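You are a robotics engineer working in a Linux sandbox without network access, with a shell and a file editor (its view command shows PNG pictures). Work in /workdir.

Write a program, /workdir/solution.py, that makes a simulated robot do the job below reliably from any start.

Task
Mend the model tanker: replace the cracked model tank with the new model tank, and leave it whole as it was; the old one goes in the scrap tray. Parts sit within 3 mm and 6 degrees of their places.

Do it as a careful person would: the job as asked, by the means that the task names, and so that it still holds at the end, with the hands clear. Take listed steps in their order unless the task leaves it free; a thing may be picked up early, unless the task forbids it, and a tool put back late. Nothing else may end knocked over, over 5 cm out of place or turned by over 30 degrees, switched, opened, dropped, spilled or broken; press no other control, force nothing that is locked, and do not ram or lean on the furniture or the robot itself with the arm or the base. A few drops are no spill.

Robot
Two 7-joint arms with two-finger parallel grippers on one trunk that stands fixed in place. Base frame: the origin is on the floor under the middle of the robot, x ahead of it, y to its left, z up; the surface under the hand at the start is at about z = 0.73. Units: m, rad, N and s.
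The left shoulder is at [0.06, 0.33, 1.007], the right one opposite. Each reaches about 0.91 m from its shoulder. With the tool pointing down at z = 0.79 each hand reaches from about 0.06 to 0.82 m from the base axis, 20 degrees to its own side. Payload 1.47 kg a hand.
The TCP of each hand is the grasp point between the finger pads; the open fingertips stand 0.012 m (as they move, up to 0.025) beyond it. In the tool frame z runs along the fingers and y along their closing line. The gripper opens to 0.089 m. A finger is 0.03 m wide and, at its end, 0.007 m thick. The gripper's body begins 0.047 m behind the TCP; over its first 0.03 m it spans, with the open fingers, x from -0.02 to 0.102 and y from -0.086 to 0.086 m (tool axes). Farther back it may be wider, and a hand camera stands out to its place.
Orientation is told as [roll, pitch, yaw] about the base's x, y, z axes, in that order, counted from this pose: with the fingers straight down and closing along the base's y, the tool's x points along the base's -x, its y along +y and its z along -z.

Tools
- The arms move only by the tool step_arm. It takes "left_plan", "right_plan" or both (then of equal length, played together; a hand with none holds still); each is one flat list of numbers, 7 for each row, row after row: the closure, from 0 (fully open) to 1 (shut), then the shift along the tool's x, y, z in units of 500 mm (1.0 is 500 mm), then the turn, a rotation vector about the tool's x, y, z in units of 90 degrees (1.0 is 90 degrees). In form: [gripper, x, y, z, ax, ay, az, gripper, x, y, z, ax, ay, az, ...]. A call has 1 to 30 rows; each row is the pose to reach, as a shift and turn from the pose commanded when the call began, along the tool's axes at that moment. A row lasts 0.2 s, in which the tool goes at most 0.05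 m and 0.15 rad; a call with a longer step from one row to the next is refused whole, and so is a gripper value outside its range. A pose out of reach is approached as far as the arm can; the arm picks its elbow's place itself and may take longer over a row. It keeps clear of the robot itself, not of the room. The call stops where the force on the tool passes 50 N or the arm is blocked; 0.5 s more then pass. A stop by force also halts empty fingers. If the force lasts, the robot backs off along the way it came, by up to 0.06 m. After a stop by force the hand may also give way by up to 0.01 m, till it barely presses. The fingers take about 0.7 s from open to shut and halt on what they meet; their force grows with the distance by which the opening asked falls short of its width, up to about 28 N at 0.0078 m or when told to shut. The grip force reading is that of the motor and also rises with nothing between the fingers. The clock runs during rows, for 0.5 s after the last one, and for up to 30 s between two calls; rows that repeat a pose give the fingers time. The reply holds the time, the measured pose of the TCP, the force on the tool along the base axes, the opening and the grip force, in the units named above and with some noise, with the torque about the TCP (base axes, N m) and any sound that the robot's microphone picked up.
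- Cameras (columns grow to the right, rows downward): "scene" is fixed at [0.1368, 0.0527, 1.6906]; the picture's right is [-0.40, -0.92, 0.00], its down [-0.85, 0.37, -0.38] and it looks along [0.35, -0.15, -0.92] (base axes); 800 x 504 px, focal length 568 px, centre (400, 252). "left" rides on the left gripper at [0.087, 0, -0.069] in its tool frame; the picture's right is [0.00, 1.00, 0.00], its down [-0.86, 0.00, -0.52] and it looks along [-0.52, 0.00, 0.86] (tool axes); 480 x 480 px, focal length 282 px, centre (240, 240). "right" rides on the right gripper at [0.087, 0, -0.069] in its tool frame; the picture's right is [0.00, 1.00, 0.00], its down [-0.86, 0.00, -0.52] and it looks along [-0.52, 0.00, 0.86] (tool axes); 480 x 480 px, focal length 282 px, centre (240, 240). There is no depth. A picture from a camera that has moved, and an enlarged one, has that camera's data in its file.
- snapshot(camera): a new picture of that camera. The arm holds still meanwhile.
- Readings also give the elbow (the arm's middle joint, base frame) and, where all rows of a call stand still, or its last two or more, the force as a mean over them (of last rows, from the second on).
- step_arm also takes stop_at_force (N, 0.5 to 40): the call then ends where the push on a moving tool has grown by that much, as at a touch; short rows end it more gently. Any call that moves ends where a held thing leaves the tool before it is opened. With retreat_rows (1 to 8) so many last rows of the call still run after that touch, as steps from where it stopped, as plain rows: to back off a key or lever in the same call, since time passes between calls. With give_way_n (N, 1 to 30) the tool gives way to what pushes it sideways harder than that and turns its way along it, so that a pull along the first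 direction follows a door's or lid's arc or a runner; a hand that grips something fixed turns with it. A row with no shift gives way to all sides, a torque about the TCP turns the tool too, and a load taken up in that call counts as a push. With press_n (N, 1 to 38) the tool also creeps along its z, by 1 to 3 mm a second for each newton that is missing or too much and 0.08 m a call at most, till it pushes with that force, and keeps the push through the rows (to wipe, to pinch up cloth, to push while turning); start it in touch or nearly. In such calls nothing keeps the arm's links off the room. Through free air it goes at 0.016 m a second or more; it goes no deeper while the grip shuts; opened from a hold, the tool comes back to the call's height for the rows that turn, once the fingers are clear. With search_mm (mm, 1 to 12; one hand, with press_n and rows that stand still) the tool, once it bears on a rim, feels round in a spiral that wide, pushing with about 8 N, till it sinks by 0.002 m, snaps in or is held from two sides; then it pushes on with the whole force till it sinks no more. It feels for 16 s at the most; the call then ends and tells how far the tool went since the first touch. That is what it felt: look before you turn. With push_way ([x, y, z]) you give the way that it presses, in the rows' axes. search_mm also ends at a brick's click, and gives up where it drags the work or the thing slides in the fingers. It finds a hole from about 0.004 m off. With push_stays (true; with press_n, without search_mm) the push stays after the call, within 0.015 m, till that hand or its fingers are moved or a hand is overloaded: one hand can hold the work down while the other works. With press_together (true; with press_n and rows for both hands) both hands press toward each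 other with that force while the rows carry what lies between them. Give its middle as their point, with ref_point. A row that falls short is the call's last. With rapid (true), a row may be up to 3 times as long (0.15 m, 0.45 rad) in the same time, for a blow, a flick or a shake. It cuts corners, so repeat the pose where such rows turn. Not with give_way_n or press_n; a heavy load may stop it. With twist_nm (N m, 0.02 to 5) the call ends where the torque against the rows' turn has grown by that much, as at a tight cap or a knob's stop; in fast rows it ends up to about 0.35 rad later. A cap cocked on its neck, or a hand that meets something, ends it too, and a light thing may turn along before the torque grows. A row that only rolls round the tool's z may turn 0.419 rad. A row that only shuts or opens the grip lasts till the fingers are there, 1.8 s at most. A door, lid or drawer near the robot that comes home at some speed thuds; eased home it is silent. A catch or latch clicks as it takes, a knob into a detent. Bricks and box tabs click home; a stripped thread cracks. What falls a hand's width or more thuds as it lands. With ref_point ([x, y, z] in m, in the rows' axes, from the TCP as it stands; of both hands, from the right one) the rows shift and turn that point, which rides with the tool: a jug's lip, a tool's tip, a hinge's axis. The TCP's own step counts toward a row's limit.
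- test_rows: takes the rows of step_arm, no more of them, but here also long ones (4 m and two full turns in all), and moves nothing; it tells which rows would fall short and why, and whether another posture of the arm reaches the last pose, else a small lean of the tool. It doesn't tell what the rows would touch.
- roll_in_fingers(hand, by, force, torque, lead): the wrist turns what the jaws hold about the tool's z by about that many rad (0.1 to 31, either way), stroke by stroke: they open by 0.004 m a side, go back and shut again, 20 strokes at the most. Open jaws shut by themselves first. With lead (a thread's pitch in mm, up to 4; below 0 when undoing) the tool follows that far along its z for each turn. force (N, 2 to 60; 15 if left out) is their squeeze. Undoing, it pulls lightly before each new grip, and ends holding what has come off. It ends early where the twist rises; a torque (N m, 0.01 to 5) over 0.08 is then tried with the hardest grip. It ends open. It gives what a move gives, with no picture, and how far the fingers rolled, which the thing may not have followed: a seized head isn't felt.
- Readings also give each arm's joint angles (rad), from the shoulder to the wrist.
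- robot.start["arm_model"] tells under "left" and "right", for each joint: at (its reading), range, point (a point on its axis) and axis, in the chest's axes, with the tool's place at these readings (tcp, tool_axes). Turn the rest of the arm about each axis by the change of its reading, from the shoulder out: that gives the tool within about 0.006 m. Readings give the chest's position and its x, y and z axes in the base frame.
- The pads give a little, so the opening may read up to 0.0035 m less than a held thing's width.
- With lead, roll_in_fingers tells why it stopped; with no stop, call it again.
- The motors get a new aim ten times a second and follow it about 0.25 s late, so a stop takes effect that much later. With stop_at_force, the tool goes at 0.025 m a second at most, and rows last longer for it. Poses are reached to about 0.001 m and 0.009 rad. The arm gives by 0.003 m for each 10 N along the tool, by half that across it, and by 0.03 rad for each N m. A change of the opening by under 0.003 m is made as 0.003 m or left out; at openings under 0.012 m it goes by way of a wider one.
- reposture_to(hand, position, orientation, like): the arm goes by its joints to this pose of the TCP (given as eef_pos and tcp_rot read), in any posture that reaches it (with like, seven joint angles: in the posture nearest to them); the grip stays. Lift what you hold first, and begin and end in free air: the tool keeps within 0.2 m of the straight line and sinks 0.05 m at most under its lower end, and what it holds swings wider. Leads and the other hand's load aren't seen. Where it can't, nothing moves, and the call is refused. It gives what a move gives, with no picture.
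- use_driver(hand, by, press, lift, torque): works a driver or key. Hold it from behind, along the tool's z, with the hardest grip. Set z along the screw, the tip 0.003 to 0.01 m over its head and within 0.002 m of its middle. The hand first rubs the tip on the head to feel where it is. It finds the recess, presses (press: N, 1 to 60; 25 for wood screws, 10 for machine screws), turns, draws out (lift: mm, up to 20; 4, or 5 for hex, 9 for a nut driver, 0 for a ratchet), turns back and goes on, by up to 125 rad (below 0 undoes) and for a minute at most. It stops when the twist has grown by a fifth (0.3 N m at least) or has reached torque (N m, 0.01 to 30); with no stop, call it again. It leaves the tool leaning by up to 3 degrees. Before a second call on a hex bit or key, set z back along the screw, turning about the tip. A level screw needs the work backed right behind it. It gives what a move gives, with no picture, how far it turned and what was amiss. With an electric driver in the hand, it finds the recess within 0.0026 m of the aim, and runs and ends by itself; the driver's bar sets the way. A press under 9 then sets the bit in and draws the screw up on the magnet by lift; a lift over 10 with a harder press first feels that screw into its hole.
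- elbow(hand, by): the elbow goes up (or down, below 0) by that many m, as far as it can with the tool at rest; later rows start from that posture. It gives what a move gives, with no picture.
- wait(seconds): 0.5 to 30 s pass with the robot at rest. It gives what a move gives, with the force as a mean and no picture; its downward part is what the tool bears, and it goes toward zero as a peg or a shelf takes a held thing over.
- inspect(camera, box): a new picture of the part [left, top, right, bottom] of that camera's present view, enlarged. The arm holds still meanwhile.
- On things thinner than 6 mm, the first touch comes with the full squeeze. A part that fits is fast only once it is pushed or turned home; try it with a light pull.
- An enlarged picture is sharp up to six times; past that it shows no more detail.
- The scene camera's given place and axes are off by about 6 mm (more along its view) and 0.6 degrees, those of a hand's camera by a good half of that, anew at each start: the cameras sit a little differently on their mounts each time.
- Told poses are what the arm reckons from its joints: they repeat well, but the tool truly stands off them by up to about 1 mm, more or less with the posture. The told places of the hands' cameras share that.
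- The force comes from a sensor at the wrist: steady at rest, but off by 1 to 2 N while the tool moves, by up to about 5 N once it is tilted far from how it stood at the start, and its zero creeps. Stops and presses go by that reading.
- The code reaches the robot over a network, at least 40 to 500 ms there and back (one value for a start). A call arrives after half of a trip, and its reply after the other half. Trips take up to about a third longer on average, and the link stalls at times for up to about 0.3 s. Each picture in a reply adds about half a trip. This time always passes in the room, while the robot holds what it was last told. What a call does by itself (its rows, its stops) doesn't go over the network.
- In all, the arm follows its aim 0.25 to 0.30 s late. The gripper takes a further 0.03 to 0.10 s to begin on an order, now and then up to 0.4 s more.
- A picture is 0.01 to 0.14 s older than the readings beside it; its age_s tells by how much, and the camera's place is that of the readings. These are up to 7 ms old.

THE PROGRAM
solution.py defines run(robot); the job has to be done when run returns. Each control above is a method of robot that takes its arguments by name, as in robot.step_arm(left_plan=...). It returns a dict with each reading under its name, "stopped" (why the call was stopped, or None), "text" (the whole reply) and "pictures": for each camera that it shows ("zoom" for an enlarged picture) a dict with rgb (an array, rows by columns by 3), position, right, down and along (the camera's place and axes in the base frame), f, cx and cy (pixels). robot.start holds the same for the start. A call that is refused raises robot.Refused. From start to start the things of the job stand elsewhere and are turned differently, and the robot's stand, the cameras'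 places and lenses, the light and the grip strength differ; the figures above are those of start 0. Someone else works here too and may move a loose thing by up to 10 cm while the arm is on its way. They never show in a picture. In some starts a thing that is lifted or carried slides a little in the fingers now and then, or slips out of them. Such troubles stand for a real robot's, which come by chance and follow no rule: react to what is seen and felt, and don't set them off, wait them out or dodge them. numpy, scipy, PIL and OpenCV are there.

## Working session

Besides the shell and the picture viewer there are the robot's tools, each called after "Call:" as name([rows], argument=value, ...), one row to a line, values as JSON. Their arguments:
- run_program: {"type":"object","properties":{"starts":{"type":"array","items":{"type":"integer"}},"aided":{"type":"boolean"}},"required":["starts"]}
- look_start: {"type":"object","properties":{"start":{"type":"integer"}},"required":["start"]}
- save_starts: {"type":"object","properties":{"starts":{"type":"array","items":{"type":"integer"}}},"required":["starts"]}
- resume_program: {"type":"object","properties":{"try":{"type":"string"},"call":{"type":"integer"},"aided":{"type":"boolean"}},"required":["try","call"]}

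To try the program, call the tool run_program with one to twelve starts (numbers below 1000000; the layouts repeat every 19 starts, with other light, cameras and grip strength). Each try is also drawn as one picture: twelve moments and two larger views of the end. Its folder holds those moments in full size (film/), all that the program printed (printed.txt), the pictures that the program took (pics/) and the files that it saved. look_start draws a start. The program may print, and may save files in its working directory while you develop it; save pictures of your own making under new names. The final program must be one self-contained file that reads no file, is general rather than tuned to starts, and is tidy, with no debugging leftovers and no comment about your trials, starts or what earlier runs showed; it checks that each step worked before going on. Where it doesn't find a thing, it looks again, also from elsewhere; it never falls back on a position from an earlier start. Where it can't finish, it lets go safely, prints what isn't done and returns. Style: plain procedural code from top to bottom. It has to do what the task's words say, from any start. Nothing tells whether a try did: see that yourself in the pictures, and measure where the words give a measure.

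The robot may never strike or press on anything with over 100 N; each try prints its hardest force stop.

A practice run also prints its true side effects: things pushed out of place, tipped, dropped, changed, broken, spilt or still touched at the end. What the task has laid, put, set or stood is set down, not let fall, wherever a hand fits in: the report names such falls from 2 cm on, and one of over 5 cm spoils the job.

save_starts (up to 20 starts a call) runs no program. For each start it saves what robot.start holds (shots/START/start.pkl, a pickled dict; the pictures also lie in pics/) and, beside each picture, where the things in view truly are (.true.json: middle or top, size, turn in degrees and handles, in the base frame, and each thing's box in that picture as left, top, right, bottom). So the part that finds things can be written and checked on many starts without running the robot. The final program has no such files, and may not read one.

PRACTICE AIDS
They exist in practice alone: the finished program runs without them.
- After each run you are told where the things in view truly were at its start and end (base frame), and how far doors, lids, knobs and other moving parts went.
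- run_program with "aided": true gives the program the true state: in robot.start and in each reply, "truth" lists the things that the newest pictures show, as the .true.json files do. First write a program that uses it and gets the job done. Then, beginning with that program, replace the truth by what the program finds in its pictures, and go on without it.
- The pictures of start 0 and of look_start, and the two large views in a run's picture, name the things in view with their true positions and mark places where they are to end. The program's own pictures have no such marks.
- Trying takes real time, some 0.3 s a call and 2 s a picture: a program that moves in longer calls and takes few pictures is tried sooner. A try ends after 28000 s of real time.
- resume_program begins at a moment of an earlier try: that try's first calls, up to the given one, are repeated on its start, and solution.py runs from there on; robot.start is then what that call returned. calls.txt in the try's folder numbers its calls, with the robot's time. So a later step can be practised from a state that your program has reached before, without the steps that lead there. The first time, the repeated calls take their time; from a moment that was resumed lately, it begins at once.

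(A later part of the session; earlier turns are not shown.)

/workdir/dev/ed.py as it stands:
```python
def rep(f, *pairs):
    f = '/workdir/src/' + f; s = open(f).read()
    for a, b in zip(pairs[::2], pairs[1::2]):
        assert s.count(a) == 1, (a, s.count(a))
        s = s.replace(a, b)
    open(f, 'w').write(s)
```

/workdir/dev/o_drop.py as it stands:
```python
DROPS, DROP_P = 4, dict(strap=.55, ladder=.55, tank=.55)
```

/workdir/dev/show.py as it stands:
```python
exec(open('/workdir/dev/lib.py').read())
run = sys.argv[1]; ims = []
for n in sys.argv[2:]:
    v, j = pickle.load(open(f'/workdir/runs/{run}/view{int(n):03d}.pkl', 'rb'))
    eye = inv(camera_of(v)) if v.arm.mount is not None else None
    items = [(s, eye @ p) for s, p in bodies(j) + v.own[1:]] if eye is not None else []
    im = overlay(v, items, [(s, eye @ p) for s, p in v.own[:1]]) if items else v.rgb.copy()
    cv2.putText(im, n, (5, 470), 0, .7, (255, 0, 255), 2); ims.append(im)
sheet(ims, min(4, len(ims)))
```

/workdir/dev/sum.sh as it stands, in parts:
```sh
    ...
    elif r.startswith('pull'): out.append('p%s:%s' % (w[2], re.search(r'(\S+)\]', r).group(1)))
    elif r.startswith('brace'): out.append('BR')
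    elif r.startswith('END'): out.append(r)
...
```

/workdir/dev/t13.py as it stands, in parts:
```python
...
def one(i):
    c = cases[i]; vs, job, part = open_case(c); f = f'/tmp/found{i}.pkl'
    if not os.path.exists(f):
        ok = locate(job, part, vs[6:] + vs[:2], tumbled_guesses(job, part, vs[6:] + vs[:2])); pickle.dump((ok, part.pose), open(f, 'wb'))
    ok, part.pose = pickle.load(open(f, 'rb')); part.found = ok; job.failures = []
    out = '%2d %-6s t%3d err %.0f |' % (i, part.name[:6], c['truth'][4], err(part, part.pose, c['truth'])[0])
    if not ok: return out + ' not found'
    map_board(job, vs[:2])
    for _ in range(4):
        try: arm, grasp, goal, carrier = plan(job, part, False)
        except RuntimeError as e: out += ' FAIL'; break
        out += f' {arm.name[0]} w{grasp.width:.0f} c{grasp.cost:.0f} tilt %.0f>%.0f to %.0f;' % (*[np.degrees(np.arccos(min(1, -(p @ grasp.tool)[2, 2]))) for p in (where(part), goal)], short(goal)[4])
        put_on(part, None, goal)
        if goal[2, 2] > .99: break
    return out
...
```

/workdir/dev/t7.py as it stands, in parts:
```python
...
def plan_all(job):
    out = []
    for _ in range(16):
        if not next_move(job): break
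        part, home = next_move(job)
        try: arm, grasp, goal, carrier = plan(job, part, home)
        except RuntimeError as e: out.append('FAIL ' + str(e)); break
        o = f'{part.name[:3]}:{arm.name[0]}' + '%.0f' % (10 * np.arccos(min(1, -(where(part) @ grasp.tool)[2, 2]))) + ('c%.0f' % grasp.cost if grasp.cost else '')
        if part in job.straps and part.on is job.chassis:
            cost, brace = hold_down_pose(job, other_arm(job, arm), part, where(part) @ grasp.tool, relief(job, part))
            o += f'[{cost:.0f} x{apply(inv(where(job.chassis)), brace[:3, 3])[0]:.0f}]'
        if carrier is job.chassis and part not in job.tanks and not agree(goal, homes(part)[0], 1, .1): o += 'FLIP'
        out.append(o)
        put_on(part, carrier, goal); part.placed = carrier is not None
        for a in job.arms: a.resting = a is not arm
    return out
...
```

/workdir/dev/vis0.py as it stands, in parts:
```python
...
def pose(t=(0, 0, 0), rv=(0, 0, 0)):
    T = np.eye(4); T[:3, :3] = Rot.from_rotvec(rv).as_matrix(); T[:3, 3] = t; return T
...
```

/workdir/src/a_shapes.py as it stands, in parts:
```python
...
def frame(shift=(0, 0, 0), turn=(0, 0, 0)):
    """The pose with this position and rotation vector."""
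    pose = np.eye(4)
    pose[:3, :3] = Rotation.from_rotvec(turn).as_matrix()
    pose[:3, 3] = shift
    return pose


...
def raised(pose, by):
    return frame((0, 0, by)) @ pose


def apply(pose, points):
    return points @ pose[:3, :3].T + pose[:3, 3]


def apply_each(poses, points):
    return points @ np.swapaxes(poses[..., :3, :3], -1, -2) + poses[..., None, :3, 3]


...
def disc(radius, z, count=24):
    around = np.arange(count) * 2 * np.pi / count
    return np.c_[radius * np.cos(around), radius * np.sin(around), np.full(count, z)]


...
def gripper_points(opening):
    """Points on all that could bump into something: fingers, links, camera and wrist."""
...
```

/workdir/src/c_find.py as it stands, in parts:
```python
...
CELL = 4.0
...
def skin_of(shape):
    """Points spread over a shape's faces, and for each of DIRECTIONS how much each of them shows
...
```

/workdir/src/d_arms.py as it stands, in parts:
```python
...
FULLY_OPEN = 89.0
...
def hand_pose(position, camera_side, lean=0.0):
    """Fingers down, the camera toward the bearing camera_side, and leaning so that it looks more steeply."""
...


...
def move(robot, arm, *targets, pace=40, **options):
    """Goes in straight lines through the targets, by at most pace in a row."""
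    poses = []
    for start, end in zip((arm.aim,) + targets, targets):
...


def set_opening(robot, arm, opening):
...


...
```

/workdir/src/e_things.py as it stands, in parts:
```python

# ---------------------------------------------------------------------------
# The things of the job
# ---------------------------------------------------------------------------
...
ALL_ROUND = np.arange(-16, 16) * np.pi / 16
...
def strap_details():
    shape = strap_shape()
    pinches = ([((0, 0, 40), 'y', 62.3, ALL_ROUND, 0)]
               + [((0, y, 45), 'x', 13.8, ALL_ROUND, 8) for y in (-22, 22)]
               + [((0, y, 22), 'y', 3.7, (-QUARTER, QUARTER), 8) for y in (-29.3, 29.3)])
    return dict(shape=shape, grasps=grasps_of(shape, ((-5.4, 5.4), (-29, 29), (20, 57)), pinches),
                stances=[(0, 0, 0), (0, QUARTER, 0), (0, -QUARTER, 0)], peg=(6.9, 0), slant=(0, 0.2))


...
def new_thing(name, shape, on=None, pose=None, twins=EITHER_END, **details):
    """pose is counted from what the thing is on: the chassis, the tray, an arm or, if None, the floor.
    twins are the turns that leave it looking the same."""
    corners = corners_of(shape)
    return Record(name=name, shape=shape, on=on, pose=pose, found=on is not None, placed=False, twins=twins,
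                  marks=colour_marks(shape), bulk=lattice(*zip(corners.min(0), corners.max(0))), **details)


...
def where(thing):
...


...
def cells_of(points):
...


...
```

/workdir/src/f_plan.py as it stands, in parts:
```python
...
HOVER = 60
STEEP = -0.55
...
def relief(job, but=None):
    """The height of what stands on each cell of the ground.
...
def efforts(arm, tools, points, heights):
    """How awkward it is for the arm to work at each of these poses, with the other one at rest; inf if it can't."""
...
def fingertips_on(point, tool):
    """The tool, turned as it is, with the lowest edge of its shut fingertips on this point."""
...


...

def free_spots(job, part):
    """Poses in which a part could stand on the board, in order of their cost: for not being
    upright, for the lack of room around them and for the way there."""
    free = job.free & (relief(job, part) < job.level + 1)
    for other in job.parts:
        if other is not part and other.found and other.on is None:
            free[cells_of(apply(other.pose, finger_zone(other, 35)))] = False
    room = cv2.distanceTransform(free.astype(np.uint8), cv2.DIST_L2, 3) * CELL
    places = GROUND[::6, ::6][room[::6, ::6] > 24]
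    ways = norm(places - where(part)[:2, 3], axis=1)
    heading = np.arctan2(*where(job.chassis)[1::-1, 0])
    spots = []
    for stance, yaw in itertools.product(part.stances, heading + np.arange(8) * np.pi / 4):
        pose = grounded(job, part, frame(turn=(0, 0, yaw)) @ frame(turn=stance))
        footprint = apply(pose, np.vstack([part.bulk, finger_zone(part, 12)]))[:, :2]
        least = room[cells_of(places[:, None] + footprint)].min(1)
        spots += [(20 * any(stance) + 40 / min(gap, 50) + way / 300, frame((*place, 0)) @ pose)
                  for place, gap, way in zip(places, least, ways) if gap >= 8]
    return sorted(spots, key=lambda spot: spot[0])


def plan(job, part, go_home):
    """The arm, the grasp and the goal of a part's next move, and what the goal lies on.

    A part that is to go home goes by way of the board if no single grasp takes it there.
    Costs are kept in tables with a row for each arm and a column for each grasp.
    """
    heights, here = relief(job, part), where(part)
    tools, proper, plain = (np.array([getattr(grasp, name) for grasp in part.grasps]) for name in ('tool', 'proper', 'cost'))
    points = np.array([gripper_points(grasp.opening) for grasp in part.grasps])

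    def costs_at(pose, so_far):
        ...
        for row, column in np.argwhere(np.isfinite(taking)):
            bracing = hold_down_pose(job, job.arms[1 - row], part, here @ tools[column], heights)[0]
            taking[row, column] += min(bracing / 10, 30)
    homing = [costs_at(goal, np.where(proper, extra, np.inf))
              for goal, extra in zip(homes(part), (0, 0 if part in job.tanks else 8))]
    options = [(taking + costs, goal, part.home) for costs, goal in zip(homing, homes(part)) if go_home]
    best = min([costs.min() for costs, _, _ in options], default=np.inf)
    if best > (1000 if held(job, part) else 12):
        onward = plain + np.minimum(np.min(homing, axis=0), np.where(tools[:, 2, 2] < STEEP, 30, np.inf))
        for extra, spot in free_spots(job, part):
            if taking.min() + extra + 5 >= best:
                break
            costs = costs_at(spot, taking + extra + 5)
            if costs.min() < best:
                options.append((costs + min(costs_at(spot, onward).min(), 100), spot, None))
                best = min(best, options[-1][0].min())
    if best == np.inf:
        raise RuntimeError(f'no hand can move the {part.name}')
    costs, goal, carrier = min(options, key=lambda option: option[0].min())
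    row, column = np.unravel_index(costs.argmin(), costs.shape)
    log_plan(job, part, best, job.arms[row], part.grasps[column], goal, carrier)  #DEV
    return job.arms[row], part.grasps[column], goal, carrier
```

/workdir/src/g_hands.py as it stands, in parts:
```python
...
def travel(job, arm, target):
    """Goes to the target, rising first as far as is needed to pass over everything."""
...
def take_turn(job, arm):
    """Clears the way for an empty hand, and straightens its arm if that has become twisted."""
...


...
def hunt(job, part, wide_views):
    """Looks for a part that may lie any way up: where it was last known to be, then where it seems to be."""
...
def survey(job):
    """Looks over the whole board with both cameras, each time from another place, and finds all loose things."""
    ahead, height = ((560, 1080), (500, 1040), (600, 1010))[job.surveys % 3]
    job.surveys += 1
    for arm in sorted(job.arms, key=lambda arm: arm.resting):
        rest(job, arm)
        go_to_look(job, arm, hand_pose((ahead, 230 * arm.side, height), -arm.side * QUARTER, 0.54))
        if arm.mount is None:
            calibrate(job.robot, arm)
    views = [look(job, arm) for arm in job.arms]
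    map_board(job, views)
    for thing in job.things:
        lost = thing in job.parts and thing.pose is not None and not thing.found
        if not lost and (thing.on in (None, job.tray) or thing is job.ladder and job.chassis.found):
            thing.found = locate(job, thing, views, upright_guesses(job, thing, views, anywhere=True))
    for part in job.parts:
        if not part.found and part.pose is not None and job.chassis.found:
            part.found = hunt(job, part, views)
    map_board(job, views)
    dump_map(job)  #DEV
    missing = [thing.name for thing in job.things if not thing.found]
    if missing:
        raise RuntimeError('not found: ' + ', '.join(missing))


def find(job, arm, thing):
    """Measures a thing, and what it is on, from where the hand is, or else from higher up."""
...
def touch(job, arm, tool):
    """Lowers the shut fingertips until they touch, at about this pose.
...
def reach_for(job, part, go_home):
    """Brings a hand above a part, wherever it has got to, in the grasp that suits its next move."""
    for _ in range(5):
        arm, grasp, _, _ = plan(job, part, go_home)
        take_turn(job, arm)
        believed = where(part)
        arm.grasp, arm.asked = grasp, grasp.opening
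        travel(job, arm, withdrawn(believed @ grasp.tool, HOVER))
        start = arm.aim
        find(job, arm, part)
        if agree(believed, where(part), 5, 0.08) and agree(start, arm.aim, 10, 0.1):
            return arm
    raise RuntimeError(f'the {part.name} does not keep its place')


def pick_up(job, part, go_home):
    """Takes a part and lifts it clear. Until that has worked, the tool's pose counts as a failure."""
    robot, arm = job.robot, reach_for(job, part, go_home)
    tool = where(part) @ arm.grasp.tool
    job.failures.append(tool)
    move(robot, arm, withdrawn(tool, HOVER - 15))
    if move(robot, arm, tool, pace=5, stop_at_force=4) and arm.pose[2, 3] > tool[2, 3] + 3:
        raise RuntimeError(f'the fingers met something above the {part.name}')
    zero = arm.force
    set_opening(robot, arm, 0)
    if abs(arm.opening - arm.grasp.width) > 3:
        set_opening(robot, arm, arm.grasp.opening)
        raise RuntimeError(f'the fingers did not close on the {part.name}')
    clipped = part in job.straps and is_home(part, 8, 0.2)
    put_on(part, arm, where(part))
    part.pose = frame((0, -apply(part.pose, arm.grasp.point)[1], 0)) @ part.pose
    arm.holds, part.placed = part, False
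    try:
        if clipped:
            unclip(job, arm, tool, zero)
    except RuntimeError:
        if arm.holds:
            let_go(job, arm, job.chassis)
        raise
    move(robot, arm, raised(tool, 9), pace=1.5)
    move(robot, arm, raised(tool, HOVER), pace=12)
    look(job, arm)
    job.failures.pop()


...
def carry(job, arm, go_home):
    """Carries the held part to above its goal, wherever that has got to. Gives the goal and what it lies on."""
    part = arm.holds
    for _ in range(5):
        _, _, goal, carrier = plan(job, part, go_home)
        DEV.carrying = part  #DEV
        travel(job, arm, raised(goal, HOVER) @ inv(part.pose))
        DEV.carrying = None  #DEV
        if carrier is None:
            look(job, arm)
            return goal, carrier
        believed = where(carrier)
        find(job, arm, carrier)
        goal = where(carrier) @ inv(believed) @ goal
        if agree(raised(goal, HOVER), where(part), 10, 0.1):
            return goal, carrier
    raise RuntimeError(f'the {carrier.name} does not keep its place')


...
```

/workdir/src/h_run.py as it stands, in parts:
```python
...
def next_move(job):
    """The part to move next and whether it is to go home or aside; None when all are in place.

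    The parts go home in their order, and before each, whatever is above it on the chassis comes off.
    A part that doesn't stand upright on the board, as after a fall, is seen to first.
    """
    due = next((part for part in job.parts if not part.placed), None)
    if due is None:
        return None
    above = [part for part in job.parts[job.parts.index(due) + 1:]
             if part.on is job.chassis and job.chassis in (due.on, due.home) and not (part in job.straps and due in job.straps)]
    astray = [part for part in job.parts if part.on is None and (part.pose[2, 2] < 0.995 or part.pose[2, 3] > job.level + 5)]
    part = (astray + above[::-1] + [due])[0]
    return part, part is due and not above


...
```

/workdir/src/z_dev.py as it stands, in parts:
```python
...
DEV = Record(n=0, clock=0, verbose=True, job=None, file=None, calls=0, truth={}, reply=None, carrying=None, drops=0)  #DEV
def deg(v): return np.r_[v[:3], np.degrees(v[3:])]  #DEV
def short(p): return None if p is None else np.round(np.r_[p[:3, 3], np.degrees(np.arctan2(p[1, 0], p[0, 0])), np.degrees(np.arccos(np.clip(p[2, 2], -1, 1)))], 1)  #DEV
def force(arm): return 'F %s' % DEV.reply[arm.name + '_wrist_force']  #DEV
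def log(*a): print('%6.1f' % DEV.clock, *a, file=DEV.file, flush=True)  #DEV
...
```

```bash
cd /workdir; python - <<'P'
exec(open('dev/ed.py').read())
rep('e_things.py', '''    pinches = ([((0, 0, 40), 'y', 62.3, ALL_ROUND, 0)]
''', '''    pinches = ([((0, 0, z), 'y', 62.3, ALL_ROUND, cost) for z, cost in ((40, 0), (20, 6))]
''')
rep('f_plan.py', '''        onward = plain + np.minimum(np.min(homing, axis=0), np.where(tools[:, 2, 2] < STEEP, 30, np.inf))
''', '''        can_stand = (tools[:, 2, 2] < STEEP) & (apply_each(tools, points)[..., 2].min(1) > 0.5)
        onward = plain + np.minimum(np.min(homing, axis=0), np.where(can_stand, 30, np.inf))
''', '''        raise RuntimeError(f'no hand can move the {part.name}')
''', '''        return None
''', '''next move, and what the goal lies on.
''', '''next move, and what the goal lies on; None if no hand can do it.
''', '''def free_spots(job, part):''', '''def room_in(free):
    """For each cell of the ground, how far it is to one that isn't free."""
    return cv2.distanceTransform(free.astype(np.uint8), cv2.DIST_L2, 3) * CELL


def plan_drag(job, part):
    """The arm, the pose of its fingertips on top of a part, and the shift that gets the part most room."""
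    heights = relief(job, part)
    room = room_in(job.board & (heights < job.level + 1))
    skin = apply(where(part), skin_of(part.shape)[0])
    shift = max(disc(40, 0), key=lambda way: np.mean([np.sqrt(room[cells_of(skin + way * share)]) for share in (0.3, 0.6, 1)]))
    top = skin[skin[:, 2] > skin[:, 2].max() - 2]
    point = top[norm(top - skin.mean(0), axis=1).argmin()] + (0, 0, 1)
    tools = np.array([fingertips_on(point, hand_pose((0, 0, 0), turn, lean)) for turn in ALL_ROUND for lean in (0, -0.3, -0.6)])
    costs = np.array([sum(efforts(arm, frame(shift * share) @ tools, gripper_points(0), heights) for share in (0, 1))
                      for arm in job.arms])
    if part.on is not None or costs.min() == np.inf:
        raise RuntimeError(f'no hand can get at the {part.name}')
    row, column = np.unravel_index(costs.argmin(), costs.shape)
    return job.arms[row], tools[column], shift


def free_spots(job, part):''', '''    room = cv2.distanceTransform(free.astype(np.uint8), cv2.DIST_L2, 3) * CELL
    places''', '''    room = room_in(free)
    places''')
rep('g_hands.py', '''# ---------------------------------------------------------------------------
# Taking a part''', '''def drag(job, part):
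    """Slides a part that is too hemmed in to be taken a little way into the open."""
    arm, tool, shift = plan_drag(job, part)
    log('==== drag', part.name, arm.name, short(tool), shift)  #DEV
    take_turn(job, arm)
    arm.asked = 0
    travel(job, arm, raised(tool, HOVER))
    contact, _ = touch(job, arm, tool)
    move(job.robot, arm, frame(shift) @ arm.aim, pace=3, stop_at_force=9)
    log('dragged', arm.pose[:3, 3] - contact[:3, 3], force(arm))  #DEV
    part.pose = frame((arm.pose - contact)[:3, 3] * (1, 1, 0)) @ part.pose
    move(job.robot, arm, raised(arm.aim, HOVER), pace=8)
    set_opening(job.robot, arm, FULLY_OPEN)
    find(job, arm, part)


# ---------------------------------------------------------------------------
# Taking a part''', '''        arm, grasp, _, _ = plan(job, part, go_home)
        take_turn''', '''        choice = plan(job, part, go_home)
        if choice is None:
            drag(job, part)
            continue
        arm, grasp = choice[:2]
        take_turn''', '''        _, _, goal, carrier = plan(job, part, go_home)
''', '''        choice = plan(job, part, go_home)
        if choice is None:
            raise RuntimeError(f'there is no place for the {part.name}')
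        goal, carrier = choice[2:]
''')
s = open('dev/t13.py').read()
s = s.replace('''        try: arm, grasp, goal, carrier = plan(job, part, False)
        except RuntimeError as e: out += ' FAIL'; break
''', '''        ch = plan(job, part, False)
        if ch is None:
            arm, tool, shift = plan_drag(job, part); out += f' drag {arm.name[0]} {shift.round()} {short(tool)}'; part.pose = frame(shift) @ part.pose; continue
        arm, grasp, goal, carrier = ch
''')
open('dev/t13.py', 'w').write(s)
s = open('dev/t7.py').read()
s = s.replace("except RuntimeError as e: out.append('FAIL ' + str(e)); break", "except TypeError as e: out.append('FAIL ' + str(e)); break")
s = s.replace("    return job\n", "    for a in job.arms: a.outmost = a.side * b['centre'][1] * 1000 + 420\n    return job\n")
open('dev/t7.py', 'w').write(s)
P
export OMP_NUM_THREADS=1 OPENBLAS_NUM_THREADS=1; python dev/t13.py 0 1 2 7 11 12 13 14; python dev/t7.py
```

```text
 0 ladder t180 err 2 | drag l [-40.   0.   0.] [ 442.5   -8.6  773.  -168.8  180. ] l w28 c0 tilt 1>0 to 0;
 1 rear s t 90 err 2 | r w62 c0 tilt 1>0 to 90; r w62 c0 tilt 34>56 to 0;
 2 front  t 78 err 2 | r w62 c6 tilt 10>0 to 90; r w62 c0 tilt 45>45 to 0;
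 7 rear s t180 err 3 | r w62 c6 tilt 56>34 to 90; r w62 c0 tilt 45>45 to 0;
11 ladder t  0 err 2 | drag l [40.  0.  0.] [583.2 136.5 771.4 -33.7 180. ] l w28 c0 tilt 2>0 to 0;
12 rear s t 90 err 4 | r w62 c0 tilt 10>0 to 90; l w62 c0 tilt 34>56 to 0;
13 front  t 90 err 2 | l w62 c0 tilt 48>45 to 0;
14 cracke t  0 err 0 | drag l [-40.   0.   0.] [ 531.4  -82.1  815.3 -168.8  180. ] r w54 c5 tilt 2>0 to 0;
0 lad:l0 rea:r0[24 x-38] fro:l0[24 x38] cra:r0 new:l0 fro:l0 rea:r0 lad:r0 0.2 2.1
1 lad:r0 rea:r0[23 x-38] fro:r2[20 x-84] cra:r0 new:l2 fro:r0 rea:r0 lad:r0 0.2 2.2
2 lad:l0 rea:r0[23 x-38] fro:l0[23 x38] cra:r0 new:l0 fro:l0 rea:l0 lad:l0 0.2 2.1
3 lad:r0 rea:r0[23 x-38] fro:l0[23 x38] cra:l0 new:l0 fro:l0 rea:r0 lad:r0 0.2 2.2
4 lad:r0 rea:r0[23 x-38] fro:l0[24 x38] cra:r0 new:r0 fro:l0 rea:l0 lad:r0 0.2 2.1
5 lad:l0 rea:r0[23 x-38] fro:l0[23 x38] cra:r0 new:r0 fro:l0 rea:l0 lad:l0 0.2 2.0
6 lad:r2 rea:r2[20 x-38] fro:r2[22 x-90] cra:r2 new:l6 fro:r2 rea:r0 lad:r2 0.2 2.3
7 lad:r0 rea:r0[23 x-38] fro:r2[20 x-84] cra:r0 new:l4 fro:r2 rea:r0 lad:r0 0.2 2.2
8 lad:r0 rea:r0[25 x-84] fro:r2[20 x-84] cra:r0 new:r0 fro:r0 rea:r0 lad:r0 0.2 1.9
9 lad:r0 rea:r0[23 x-38] fro:l0[23 x38] cra:r0 new:l0 fro:l0 rea:r0 lad:r0 0.2 2.0
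10 lad:l0 rea:r0[23 x-38] fro:r2[20 x-84] cra:r0 new:l0 fro:r0 rea:r0 lad:r0 0.2 2.2
11 lad:l0 rea:r0[23 x-38] fro:l0[23 x38] cra:r0 new:l0 fro:l0 rea:l0 lad:l0 0.2 2.4
12 lad:r0 rea:r0[27 x-90] fro:r2[22 x-90] cra:r0 new:l2 new:r4 fro:r0 rea:r0 lad:r0 0.2 2.8
13 lad:l0 rea:r0[23 x-38] fro:l0[23 x38] cra:r0 new:l0 fro:l0 rea:r0 lad:r0 0.2 2.2
14 lad:r0 rea:r0[23 x-38] fro:l0[23 x38] cra:r0 new:l0 fro:l0 rea:r0 lad:r0 0.2 2.2
15 lad:l0 rea:r0[23 x-38] fro:l0[23 x38] cra:r0 new:l0 fro:l0 rea:l0 lad:l0 0.2 2.2
16 lad:l0 rea:r0[23 x-38] fro:r2[20 x-84] cra:r0 new:l0 fro:r0 rea:r0 lad:r0 0.2 2.2
17 lad:r0 rea:r0[23 x-38] fro:l2[19 x32] cra:r0 new:l2 fro:l2 rea:r0 lad:r0 0.2 2.6
18 lad:r0 rea:r0[23 x-38] fro:l0[23 x38] cra:r0 new:l0 fro:l0 rea:r0 lad:r0 0.2 2.2
[564, 564, 744, 744, 624]
```

```bash
cd /workdir; python - <<'P'
exec(open('dev/ed.py').read())
rep('e_things.py', "placed=False, twins=twins,\n                  marks", "placed=False, fallen=False,\n                  twins=twins, marks")
rep('g_hands.py', "            part.found = hunt(job, part, views)\n", "            part.found, part.fallen = hunt(job, part, views), True\n",
 "    arm.holds, part.placed = part, False\n", "    arm.holds, part.placed, part.fallen = part, False, False\n")
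rep('h_run.py', "    A part that doesn't stand upright on the board, as after a fall, is seen to first.", "    A part that has fallen, or doesn't stand upright yet, is seen to first.",
 "(part.pose[2, 2] < 0.995 or part.pose[2, 3] > job.level + 5)]", "(part.fallen or part.pose[2, 2] < 0.995)]")
P
sed -i "s/    elif r.startswith('brace'): out.append('BR')/    elif r.startswith('brace'): out.append('BR')\n    elif r.startswith('dragged'): out.append(r)/" dev/sum.sh
echo 'DROPS, DROP_P = 3, dict(strap=.5, ladder=.5, tank=.5)' > dev/o_drop.py; python dev/build.py dev/o_drop.py
```

```text
1645 lines
```

Call:
run_program(starts=[1,2,10,15], aided=true)

```text
start 1: the program ran to its end; ended at 874 s after 386 calls; force stops 0; side effects: none; picture: runs/024_start1/film.png
truly, at the start (base frame, m): model tanker chassis middle [0.66, -0.056, 0.79], turned -91.0 degrees; new model tank middle [0.652, 0.235, 0.765], turned -124.0 degrees; tanker ladder middle [0.66, -0.074, 0.842], turned -91.0 degrees; model tank strap middle [0.66, -0.038, 0.814], turned -91.0 degrees; model tank strap middle [0.659, -0.11, 0.814], turned -91.0 degrees; cracked model tank middle [0.66, -0.074, 0.81], turned -91.0 degrees; scrap tin top [0.562, -0.328, 0.743], turned -91.0 degrees; scrap tray middle [0.562, -0.328, 0.751], turned -91.0 degrees; tanker project board middle [0.575, -0.068, 0.739], turned -91.0 degrees
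truly, at the end (base frame, m): model tanker chassis middle [0.66, -0.056, 0.79], turned -91.0 degrees; new model tank middle [0.652, 0.235, 0.765], turned -124.0 degrees; tanker ladder middle [0.511, -0.074, 0.744], turned -91.0 degrees; model tank strap middle [0.641, 0.135, 0.769], turned -90.0 degrees; model tank strap middle [0.512, 0.07, 0.769], turned -91.0 degrees; cracked model tank middle [0.659, -0.074, 0.81], turned -91.0 degrees; scrap tin top [0.562, -0.328, 0.743], turned -91.0 degrees; scrap tray middle [0.562, -0.328, 0.751], turned -91.0 degrees; tanker project board middle [0.575, -0.068, 0.739], turned -91.0 degrees
Trouble: the front strap slipped out of the fingers
Trouble: the front strap is not where it was
Trouble: the front strap is not where it was
Trouble: the front strap is not where it was
Trouble: the front strap is not where it was
Trouble: the front strap is not where it was
Trouble: the front strap is not where it was
Trouble: the front strap is not where it was
Trouble: the front strap is not where it was
Trouble: the front strap is not where it was
Trouble: the front strap is not where it was
Trouble: the front strap is not where it was
Not in place: cracked tank, new tank, front strap, rear strap, ladder

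start 2: the program ran to its end; ended at 734 s after 306 calls; force stops 0; side effects: none; picture: runs/024_start2/film.png
truly, at the start (base frame, m): model tanker chassis middle [0.593, 0.032, 0.79], turned -91.0 degrees; new model tank middle [0.586, 0.315, 0.765], turned 75.0 degrees; tanker ladder middle [0.593, 0.014, 0.842], turned -91.0 degrees; model tank strap middle [0.594, 0.05, 0.814], turned -91.0 degrees; model tank strap middle [0.592, -0.022, 0.814], turned -91.0 degrees; cracked model tank middle [0.593, 0.014, 0.81], turned -91.0 degrees; scrap tin top [0.505, -0.23, 0.743], turned -91.0 degrees; scrap tray middle [0.505, -0.23, 0.751], turned -91.0 degrees; tanker project board middle [0.519, 0.03, 0.739], turned -91.0 degrees
truly, at the end (base frame, m): model tanker chassis middle [0.593, 0.032, 0.79], turned -91.0 degrees; new model tank middle [0.593, 0.014, 0.81], turned 89.0 degrees; tanker ladder middle [0.593, 0.014, 0.842], turned -91.0 degrees; model tank strap middle [0.593, 0.05, 0.814], turned -91.0 degrees; model tank strap middle [0.592, -0.022, 0.814], turned -91.0 degrees; cracked model tank middle [0.507, -0.227, 0.769], turned 89.0 degrees; scrap tin top [0.505, -0.23, 0.743], turned -91.0 degrees; scrap tray middle [0.505, -0.23, 0.751], turned -91.0 degrees; tanker project board middle [0.519, 0.03, 0.739], turned -91.0 degrees; tanker leaflet middle [0.821, 0.048, 0.863], turned -86.0 degrees
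Trouble: the ladder slipped out of the fingers
Trouble: the chassis has moved
Trouble: the ladder slipped out of the fingers
The tanker is mended.

start 10: the program ran to its end; ended at 939 s after 455 calls; force stops 0; side effects: none; picture: runs/024_start10/film.png
truly, at the start (base frame, m): model tanker chassis middle [0.527, 0.009, 0.79], turned -89.0 degrees; new model tank middle [0.458, 0.228, 0.765], turned -53.0 degrees; tanker ladder middle [0.527, -0.009, 0.842], turned -89.0 degrees; model tank strap middle [0.527, 0.027, 0.814], turned -89.0 degrees; model tank strap middle [0.528, -0.045, 0.814], turned -89.0 degrees; cracked model tank middle [0.527, -0.009, 0.81], turned -89.0 degrees; scrap tin top [0.452, -0.233, 0.743], turned -91.0 degrees; tanker project board middle [0.467, 0.027, 0.739], turned -91.0 degrees; scrap tray middle [0.452, -0.233, 0.751], turned -91.0 degrees; tanker leaflet middle [0.787, 0.117, 0.863], turned -87.0 degrees
truly, at the end (base frame, m): model tanker chassis middle [0.527, 0.009, 0.79], turned -89.0 degrees; new model tank middle [0.528, -0.009, 0.81], turned 91.0 degrees; tanker ladder middle [0.527, -0.009, 0.842], turned -89.0 degrees; model tank strap middle [0.527, 0.027, 0.814], turned -89.0 degrees; model tank strap middle [0.528, -0.045, 0.814], turned -89.0 degrees; cracked model tank middle [0.452, -0.23, 0.769], turned 89.0 degrees; scrap tin top [0.452, -0.233, 0.743], turned -91.0 degrees; scrap tray middle [0.452, -0.233, 0.751], turned -91.0 degrees; tanker leaflet middle [0.787, 0.117, 0.863], turned -87.0 degrees; tanker project board middle [0.467, 0.027, 0.739], turned -91.0 degrees
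Trouble: the new tank slipped out of the fingers
Trouble: the new tank slipped out of the fingers
Trouble: the new tank is not where it was
Trouble: the new tank is not where it was
Trouble: the front strap slipped out of the fingers
The tanker is mended.

start 15: the program ran to its end; ended at 889 s after 333 calls; force stops 0; side effects: none; picture: runs/024_start15/film.png
truly, at the start (base frame, m): model tanker chassis middle [0.594, 0.002, 0.79], turned -103.0 degrees; new model tank middle [0.546, 0.243, 0.765], turned -108.0 degrees; tanker ladder middle [0.589, -0.016, 0.842], turned -103.0 degrees; model tank strap middle [0.598, 0.019, 0.814], turned -103.0 degrees; model tank strap middle [0.581, -0.051, 0.814], turned -103.0 degrees; cracked model tank middle [0.589, -0.016, 0.81], turned -103.0 degrees; scrap tin top [0.558, -0.281, 0.743], turned -89.0 degrees; tanker project board middle [0.565, -0.021, 0.739], turned -89.0 degrees; scrap tray middle [0.558, -0.281, 0.751], turned -89.0 degrees
truly, at the end (base frame, m): model tanker chassis middle [0.594, 0.002, 0.79], turned -103.0 degrees; new model tank middle [0.546, 0.243, 0.765], turned -108.0 degrees; tanker ladder middle [0.488, 0.069, 0.744], turned -103.0 degrees; model tank strap middle [0.598, 0.019, 0.814], turned -103.0 degrees; model tank strap middle [0.327, -0.017, 0.76], turned -95.0 degrees; cracked model tank middle [0.59, -0.016, 0.81], turned -103.0 degrees; scrap tin top [0.558, -0.281, 0.743], turned -89.0 degrees; scrap tray middle [0.558, -0.281, 0.751], turned -89.0 degrees; tanker project board middle [0.565, -0.021, 0.739], turned -89.0 degrees
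Trouble: the rear strap slipped out of the fingers
Trouble: not found: rear strap
Trouble: not found: rear strap
Trouble: not found: rear strap
Trouble: not found: rear strap
Trouble: not found: rear strap
Trouble: not found: rear strap
Trouble: not found: rear strap
Trouble: not found: rear strap
Trouble: not found: rear strap
Trouble: not found: rear strap
Trouble: not found: rear strap
Not in place: cracked tank, new tank, front strap, rear strap, ladder
```

```bash
cd /workdir; dev/sum.sh 024 | cut -c1-420
```

```text
== 024_start1

 18.1 ladder False R.0 R.0 st-0.7 pk 
 53.4 rear strap False R.0 <pop> p4.5:0.4 p9:-0.2 R.0 st-0.0 pk 
 87.0 front strap False R.2 p4.5:-6.1 BR <pop> p6:-0.4 p10:-0.2 p14:-1.2 R.1 !! the front strap slipped out of the fingers 
 211.9 front strap False 
 211.9 drag front strap left [613.9 131.8 821.3 -33.7 180. ] [-38.64 -10.35 0. ] dragged [-39. -10.3 -0.6] F [-0.2, -0.6, 0.0] {front s0.03} {front s0.04} !! the front strap is not where it was 
 274.3 front strap False 
 274.3 drag front strap left [669.7 133.5 821.2 -33.7 180. ] [-38.64 -10.35 0. ] dragged [-38.9 -10.4 0.2] F [0.3, -0.1, -0.1] {front s0.02} {front s0.05} !! the front strap is not where it was 
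 337.3 front strap False 
 337.3 drag front strap left [669.5 133.7 820.9 -33.7 180. ] [-38.64 -10.35 0. ] dragged [-39.3 -11.2 0. ] F [0.1, 0.1, -0.3] {front s0.05} {front s0.07} !! the front strap is not where it was {front s0.44} 
 399.7 front strap False 
 399.7 drag front strap left [666.3 132.2 825. -33.7 180. ] [-38.64 -10.35 0. ] dragged [-38.8 -10.6 -0.2] F [0.3, 0.1, -0.1] {front s0.03} {front s0.04} !! the front strap is not where it was 
 462.8 front strap False 
 462.8 drag front strap left [614.1 131.4 821.8 -33.7 180. ] [-38.64 -10.35 0. ] dragged [-38.7 -10.4 0.3] F [0.2, -0.3, 0.0] {front s0.02} {front s0.06} !! the front strap is not where it was 
 523.0 front strap False 
 523.0 drag front strap left [669.4 133.2 821.5 -33.7 180. ] [-38.64 -10.35 0. ] dragged [-39.7 -10.3 0.3] F [0.3, -0.3, 0.1] {front s0.05} {front s0.03} !! the front strap is not where it was 
 583.9 front strap False 
 583.9 drag front strap left [614.3 131.6 821.7 -33.7 180. ] [-38.64 -10.35 0. ] dragged [-39. -10.1 -0.1] F [0.5, -0.1, -0.1] {front s0.03} {front s0.07} !! the front strap is not where it was 
 646.2 front strap False 
 646.2 drag front strap left [613.6 131.9 820.6 -33.7 180. ] [-38.64 -10.35 0. ] dragged [-39. -9.8 -0.6] F [0.3, -0.1, -0.1] {front s0.05} {front s0.38} L.0 {front s0.00} {front s0.07} !! the front strap is not where it was 
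 717.5 front strap False 
 717.5 drag front strap left [613.8 131.7 820.9 -33.7 180. ] [-38.64 -10.35 0. ] dragged [-39.1 -9.8 -0.7] F [0.4, 0.4, 0.1] {front s0.02} {front s0.04} !! the front strap is not where it was 
 779.5 front strap False 
 779.5 drag front strap left [668.6 133.4 822.3 -33.7 180. ] [-38.64 -10.35 0. ] dragged [-39.6 -9.7 -0.3] F [-0.4, -0.4, 0.4] {front s0.03} {front s0.04} !! the front strap is not where it was 
 842.2 front strap False 
 842.2 drag front strap left [614.1 131.7 821.6 -33.7 180. ] [-38.64 -10.35 0. ] dragged [-38.6 -10.2 0.1] F [-0.1, 0.0, 0.3] {front s0.01} {front s0.03} !! the front strap is not where it was END GAVE UP
== 024_start10

 18.0 ladder False L.0 L.0 st-0.3 pk 
 56.3 rear strap False R.0 <pop> p4.5:-0.5 p9:-0.5 HOLD[0.1, 0.1, -4.2, -0.0, -0.5, 0.0] R.0 st-0.3 pk 
 89.8 front strap False R.1 p4.5:-6.3 BR <pop> p6:-0.1 p10:-1.7 p14:-2.2 R.1 st-0.2 pk 
 146.6 cracked tank True R.0 R.0 st1.1 {scrap s0.48} OK 0.4 -0.1 0.5 
 180.4 new tank True L.0 L.0 !! the new tank slipped out of the fingers {chassis s0.49} 
 244.2 new tank True R.3 R.3 !! the new tank slipped out of the fingers {chassis s0.43} 
 316.2 new tank True 
 316.2 drag new tank left [ 536.9 -19.2 869.8 -168.8 180. ] [-40. 0. 0.] dragged [-40.4 0.4 0.4] F [0.4, 0.0, 0.1] {new s0.24} {new s0.28} !! the new tank is not where it was 
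 387.4 new tank True 
 387.4 drag new tank left [ 523. -17.3 870.4 -168.8 180. ] [-40. 0. 0.] dragged [-39.7 0. -0.1] F [0.4, -0.2, -0.1] {new s0.20} {new s0.36} 
 421.9 drag new tank left [ 565.5 -23.4 816. -168.8 180. ] [38.64 10.35 0. ] dragged [39.3 10.7 -0.4] F [0.2, -0.5, 0.2] {new s0.00} {new s0.00} !! the new tank is not where it was {chassis s0.49} 
 499.2 new tank True L.9w49c8 L.9w49c8 HOLD[-1.3, -2.2, -0.0, 0.0, -0.2, 4.0] st-1.5 pk 
 541.8 new tank True L.9 L.9 d-1.2 OK -0.1 -0.3 -0.2 
 587.4 front strap True R.0 R.0 !! the front strap slipped out of the fingers {front s0.02} {front s0.04} 
 698.6 front strap True L.7w62c6 {front s0.48} L.7w62c6 st0.2 {front s0.45} pk 
 739.5 front strap True L.5 {front s0.48} L.5 st0.4 pk 
 766.7 front strap True L.0 L.0 d0.9 <snap> P19.3 OK -0.1 0.3 0.7 
 825.9 rear strap True R.0 R.0 d1.5 <snap> P18.4 OK 0.3 -0.1 0.5 
 882.2 ladder True R.0 R.0 d-0.0 OK -0.2 -0.0 0.7 END
== 024_start15

 18.0 ladder False L.0 L.0 st-1.2 pk 
 58.4 rear strap False R.0 <pop> p4.5:-0.1 p9:0.0 R.0 !! the rear strap slipped out of the fingers {rear s0.04} {rear s0.15} !! not found: rear strap {rear s0.04} {rear s0.06} !! not found: rear strap {rear s0.04} {rear s0.15} !! not found: rear strap {rear s0.05} {rear s0.15} !! not found: rear strap {rear s0.03} {rear s0.08} !! not found: rear strap {rear s0.04} {rear s0.11} !! not found: rear strap {rear s0.05} {r
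== 024_start2

 21.1 ladder False L.0 L.0 !! the ladder slipped out of the fingers 
 103.3 ladder False L.3w10c13 L.3w10c13 st1.4 pk 
 149.8 rear strap False R.0 <pop> p4.5:2.5 p9:-0.2 R.0 st-1.2 pk 
 192.0 front strap False L.0 <pop> p4.5:-0.2 p9:0.4 L.0 st0.5 pk 
 234.1 cracked tank True R.0 R.0 st-1.4 {scrap s0.48} OK 2.4 -1.1 -1.4 
 280.9 new tank True L.0 L.0 d0.3 OK -0.1 0.4 -0.9 
 330.5 front strap True L.0 L.0 d0.3 <snap> P17.4 OK -0.1 -0.0 -0.3 
 396.7 rear strap True R.0 R.0 !! the chassis has moved R.1 st-1.8 pk 
 477.0 rear strap True R.0 R.0 d0.7 <snap> P27.9 OK 0.1 0.1 0.4 
 554.6 ladder True R.0 R.0 R.0 !! the ladder slipped out of the fingers 
 662.6 ladder True L.0 L.0 d-0.5 OK 0.2 0.4 0.3 END
```

```bash
cd /workdir; grep -B8 "TROUBLE the chassis has moved" runs/024_start2/log.txt | cut -c1-190; sed -n '/TROUBLE the rear strap slipped/,/not found/p' runs/024_start15/log.txt | grep -E "view|judge rear|locate rear|merits" | cut -c1-150 | head -24; python dev/show.py 024_start15 10 11 12 13 14 15 16 17
```

```text
 434.7       c184 right [591.8 -25.1 845.8] off [ 0.6 -0.2 -0.2] F [-0.5, 0.1, -0.4] open 62.4 elb -0.2539 q3 0.29  
 436.3       c185 right [590.8 -32.7 846.1] off [-0.2  0.5  0.5] F [-0.5, 0.2, -0.4] open 62.4 elb -0.2829 q3 0.38  
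 436.3 view 41 c186
 436.3 hold rear strap [0.76] [ 0.04 -0.01  0.38  0.01 -0.48 -0.  ]
 436.3    judge chassis 0.60 0.75 at [591.9  13.9 738.7 -91.1   0.1] moved [-3.99  0.02 -1.65 -0.06 -0.06 -0.04]
 436.3    judge chassis 0.18 0.41 at [668.8 -53.8 740.3 -39.3   0. ] moved [-5.13  1.21 -0.01 -0.01 -0.02  0.75]
 436.3    judge chassis 0.22 0.47 at [644.2 -84.2 740.1 -59.8   0. ] moved [ 2.02 -0.88 -0.26 -0.02  0.01  0.18]
 436.3 locate chassis 0.52 [591.9  13.9 738.7 -91.1   0.1] ERR [-0.7  0.9  0.1] yaw -0.1 tilt 0
 436.3 TROUBLE the chassis has moved
 100.5 view 10 c50
 100.5 view 11 c51
 112.7 view 12 c55
 116.0 view 13 c57
 119.4 view 14 c59
 122.7 view 15 c61
 122.7    merits [0.18 0.17 0.17 0.16 0.16 0.16 0.16 0.16 0.16 0.16]
 122.7    judge rear strap 0.15 0.09 at [563.3 -53.9 848.2 -58.9   0.6] moved [ 0.79  1.42 -0.8   0.32 -0.22  0.03]
 122.7    judge rear strap 0.37 0.45 at [325.2 -26.1 832.3 -95.5 168. ] moved [-0.53 -0.88  0.36 -0.38  1.23 -0.67]
 122.7    judge rear strap 0.29 0.49 at [357.7 -17.9 812.9 -92.9  89.6] moved [ 1.61  0.81 -0.12 -0.66  0.44 -3.03]
 122.7    judge rear strap 0.30 0.45 at [330.5 -24.4 834.  -99.5 168.2] moved [-0.62  0.93  0.58  1.06  0.04 -1.26]
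 122.7    judge rear strap 0.26 0.52 at [ 357.1  -32.2  805.9 -105.    81.4] moved [-0.65  0.5  -0.4   0.56  0.82 -1.53]
 122.7    judge rear strap 0.21 0.38 at [330.9 -13.4 833.4 -99.  174.4] moved [ 0.03  0.42  0.15 -0.7  -0.29 -2.4 ]
 122.7    judge rear strap 0.20 0.35 at [334.7   1.9 832.1 -97.1 157.6] moved [-0.17  0.38  0.35  1.2  -0.77  1.18]
 122.7    judge rear strap 0.24 0.46 at [357.8  -3.7 805.9 -92.4  87.9] moved [-0.15 -0.33 -0.73  0.14 -1.46  2.19]
 122.7    judge rear strap 0.27 0.36 at [325.4 -16.3 833.4 -96.9 177.7] moved [-0.09 -0.94 -0.08 -0.56 -0.27  1.18]
 122.7    judge rear strap 0.25 0.08 at [ 579.7  -51.6  784.5 -101.4    7.2] moved [ 1.7  -1.37 -1.15  4.81  5.36  1.37]
 122.7    judge rear strap 0.27 0.10 at [ 583.5  -47.5  785.6 -104.2   25.7] moved [-2.92  1.46  0.95 -1.88 -5.6  -1.2 ]
 122.7    judge rear strap 0.32 0.05 at [ 581.6  -49.6  785.4 -104.6   21.2] moved [-0.52  0.06 -0.43 -0.74  1.21 -1.52]
 122.7 locate rear strap 0.04 [563.3 -53.9 848.2 -58.9   0.6] ERR [-35.  -72.8  63.9] yaw 44.1 tilt 0
 138.9 view 16 c65
 142.2 view 17 c67
 145.7 view 18 c69
 149.0 view 19 c71
```

View /workdir/v/a.png

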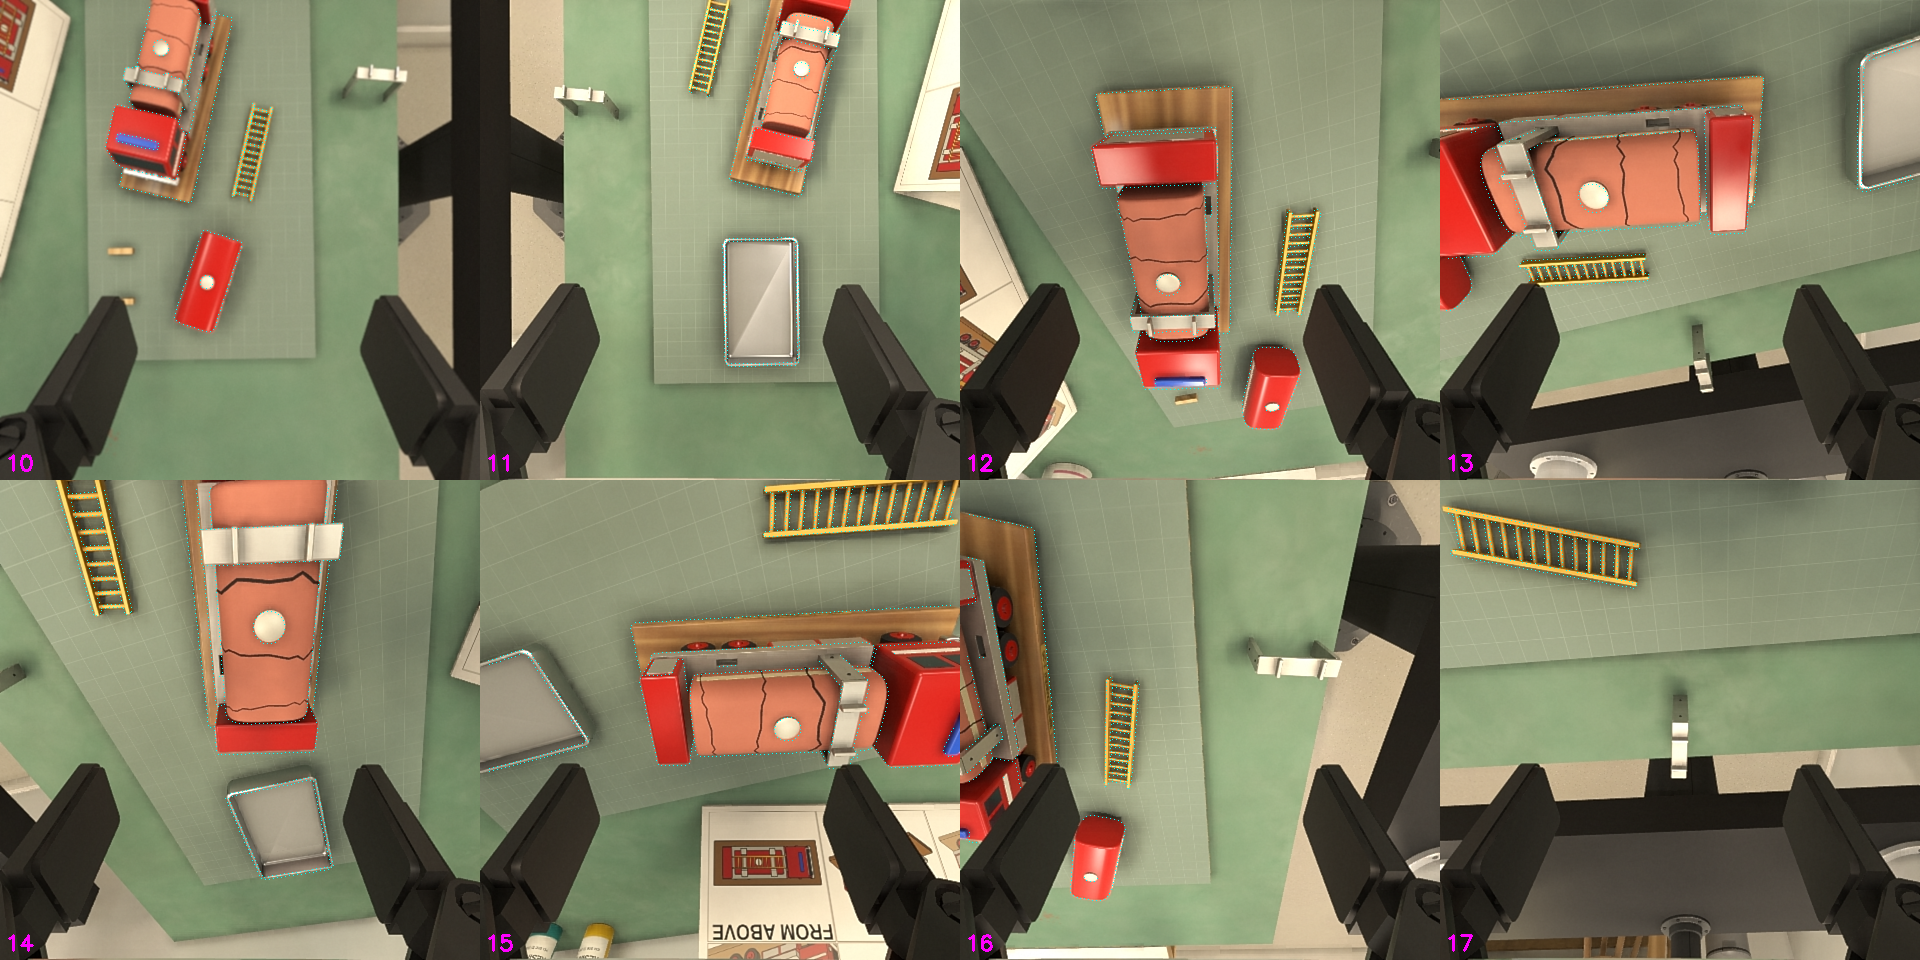

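```bash
cd /workdir; sed -n '/396.7 ==== rear/,/TROUBLE the chassis has moved/p' runs/024_start2/log.txt | grep -E "view|judge|locate|hold|plan" | cut -c1-170;  python dev/show.py 024_start2 39 40 41
```

```text
 396.7 plan rear strap 0.4 right tilt 0.00 0.00 w 62 c 0 cam -1.0 to [592.3 -23.1 786.1 -90.9   0.1] chassis stretch [590, 555]
 410.4 view 38 c174
 410.4    judge rear strap 0.68 0.69 at [463.7 191.5 739.  -45.7   0. ] moved [-1.62  0.2  -1.78 -0.   -0.02  0.13]
 410.4    judge rear strap 0.69 0.69 at [463.7 191.5 739.  -45.6   0. ] moved [ 4.39  0.84 -1.81  0.   -0.01 -0.59]
 410.4    judge rear strap 0.36 0.52 at [469.1 199.2 741.2 -45.1   0. ] moved [ 2.76 -6.85  0.46  0.01  0.   -0.11]
 410.4    judge rear strap 0.25 0.47 at [455.8 182.  740.5 -39.8   0. ] moved [ 2.9   2.42 -0.21  0.    0.    0.24]
 410.4    judge rear strap 0.30 0.16 at [620.4 246.1 740.7 -99.7   0. ] moved [-4.14 -0.34 -0.04  0.   -0.    0.28]
 410.4 locate rear strap 0.57 [463.7 191.5 739.  -45.6   0. ] ERR [-1.3  1.5 -0.3] yaw 0.4 tilt 0
 422.5 view 39 c180
 422.5 hold rear strap [0.83] [ 0.95 -0.08 -0.6   0.04  0.53 -0.01]
 422.5 plan rear strap 0.0 right tilt 0.01 0.00 w 62 c 0 cam -1.0 to [592.3 -23.1 786.1 -90.9   0.1] chassis stretch [602, 555]
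 428.0 view 40 c182
 428.0 hold rear strap [0.84] [ 0.12  0.05 -0.52 -0.03  0.44  0.01]
 428.0    judge chassis 0.66 0.78 at [591.8   9.9 739.1 -91.1   0.1] moved [ 2.96 -1.12 -1.68 -0.04  0.03 -0.13]
 428.0    judge chassis 0.41 0.41 at [585.8 -99.6 740.4 -91.5   0.1] moved [ 9.79 -1.33 -0.33  0.06 -0.1   3.45]
 428.0    judge chassis 0.20 0.34 at [657.5 -54.2 741.  -35.4   0. ] moved [-5.26 -3.89  0.21 -0.01 -0.   -0.42]
 428.0 locate chassis 0.59 [591.8   9.9 739.1 -91.1   0.1] ERR [-0.8 -3.1  0.5] yaw -0.1 tilt 0
 436.3 view 41 c186
 436.3 hold rear strap [0.76] [ 0.04 -0.01  0.38  0.01 -0.48 -0.  ]
 436.3    judge chassis 0.60 0.75 at [591.9  13.9 738.7 -91.1   0.1] moved [-3.99  0.02 -1.65 -0.06 -0.06 -0.04]
 436.3    judge chassis 0.18 0.41 at [668.8 -53.8 740.3 -39.3   0. ] moved [-5.13  1.21 -0.01 -0.01 -0.02  0.75]
 436.3    judge chassis 0.22 0.47 at [644.2 -84.2 740.1 -59.8   0. ] moved [ 2.02 -0.88 -0.26 -0.02  0.01  0.18]
 436.3 locate chassis 0.52 [591.9  13.9 738.7 -91.1   0.1] ERR [-0.7  0.9  0.1] yaw -0.1 tilt 0
```

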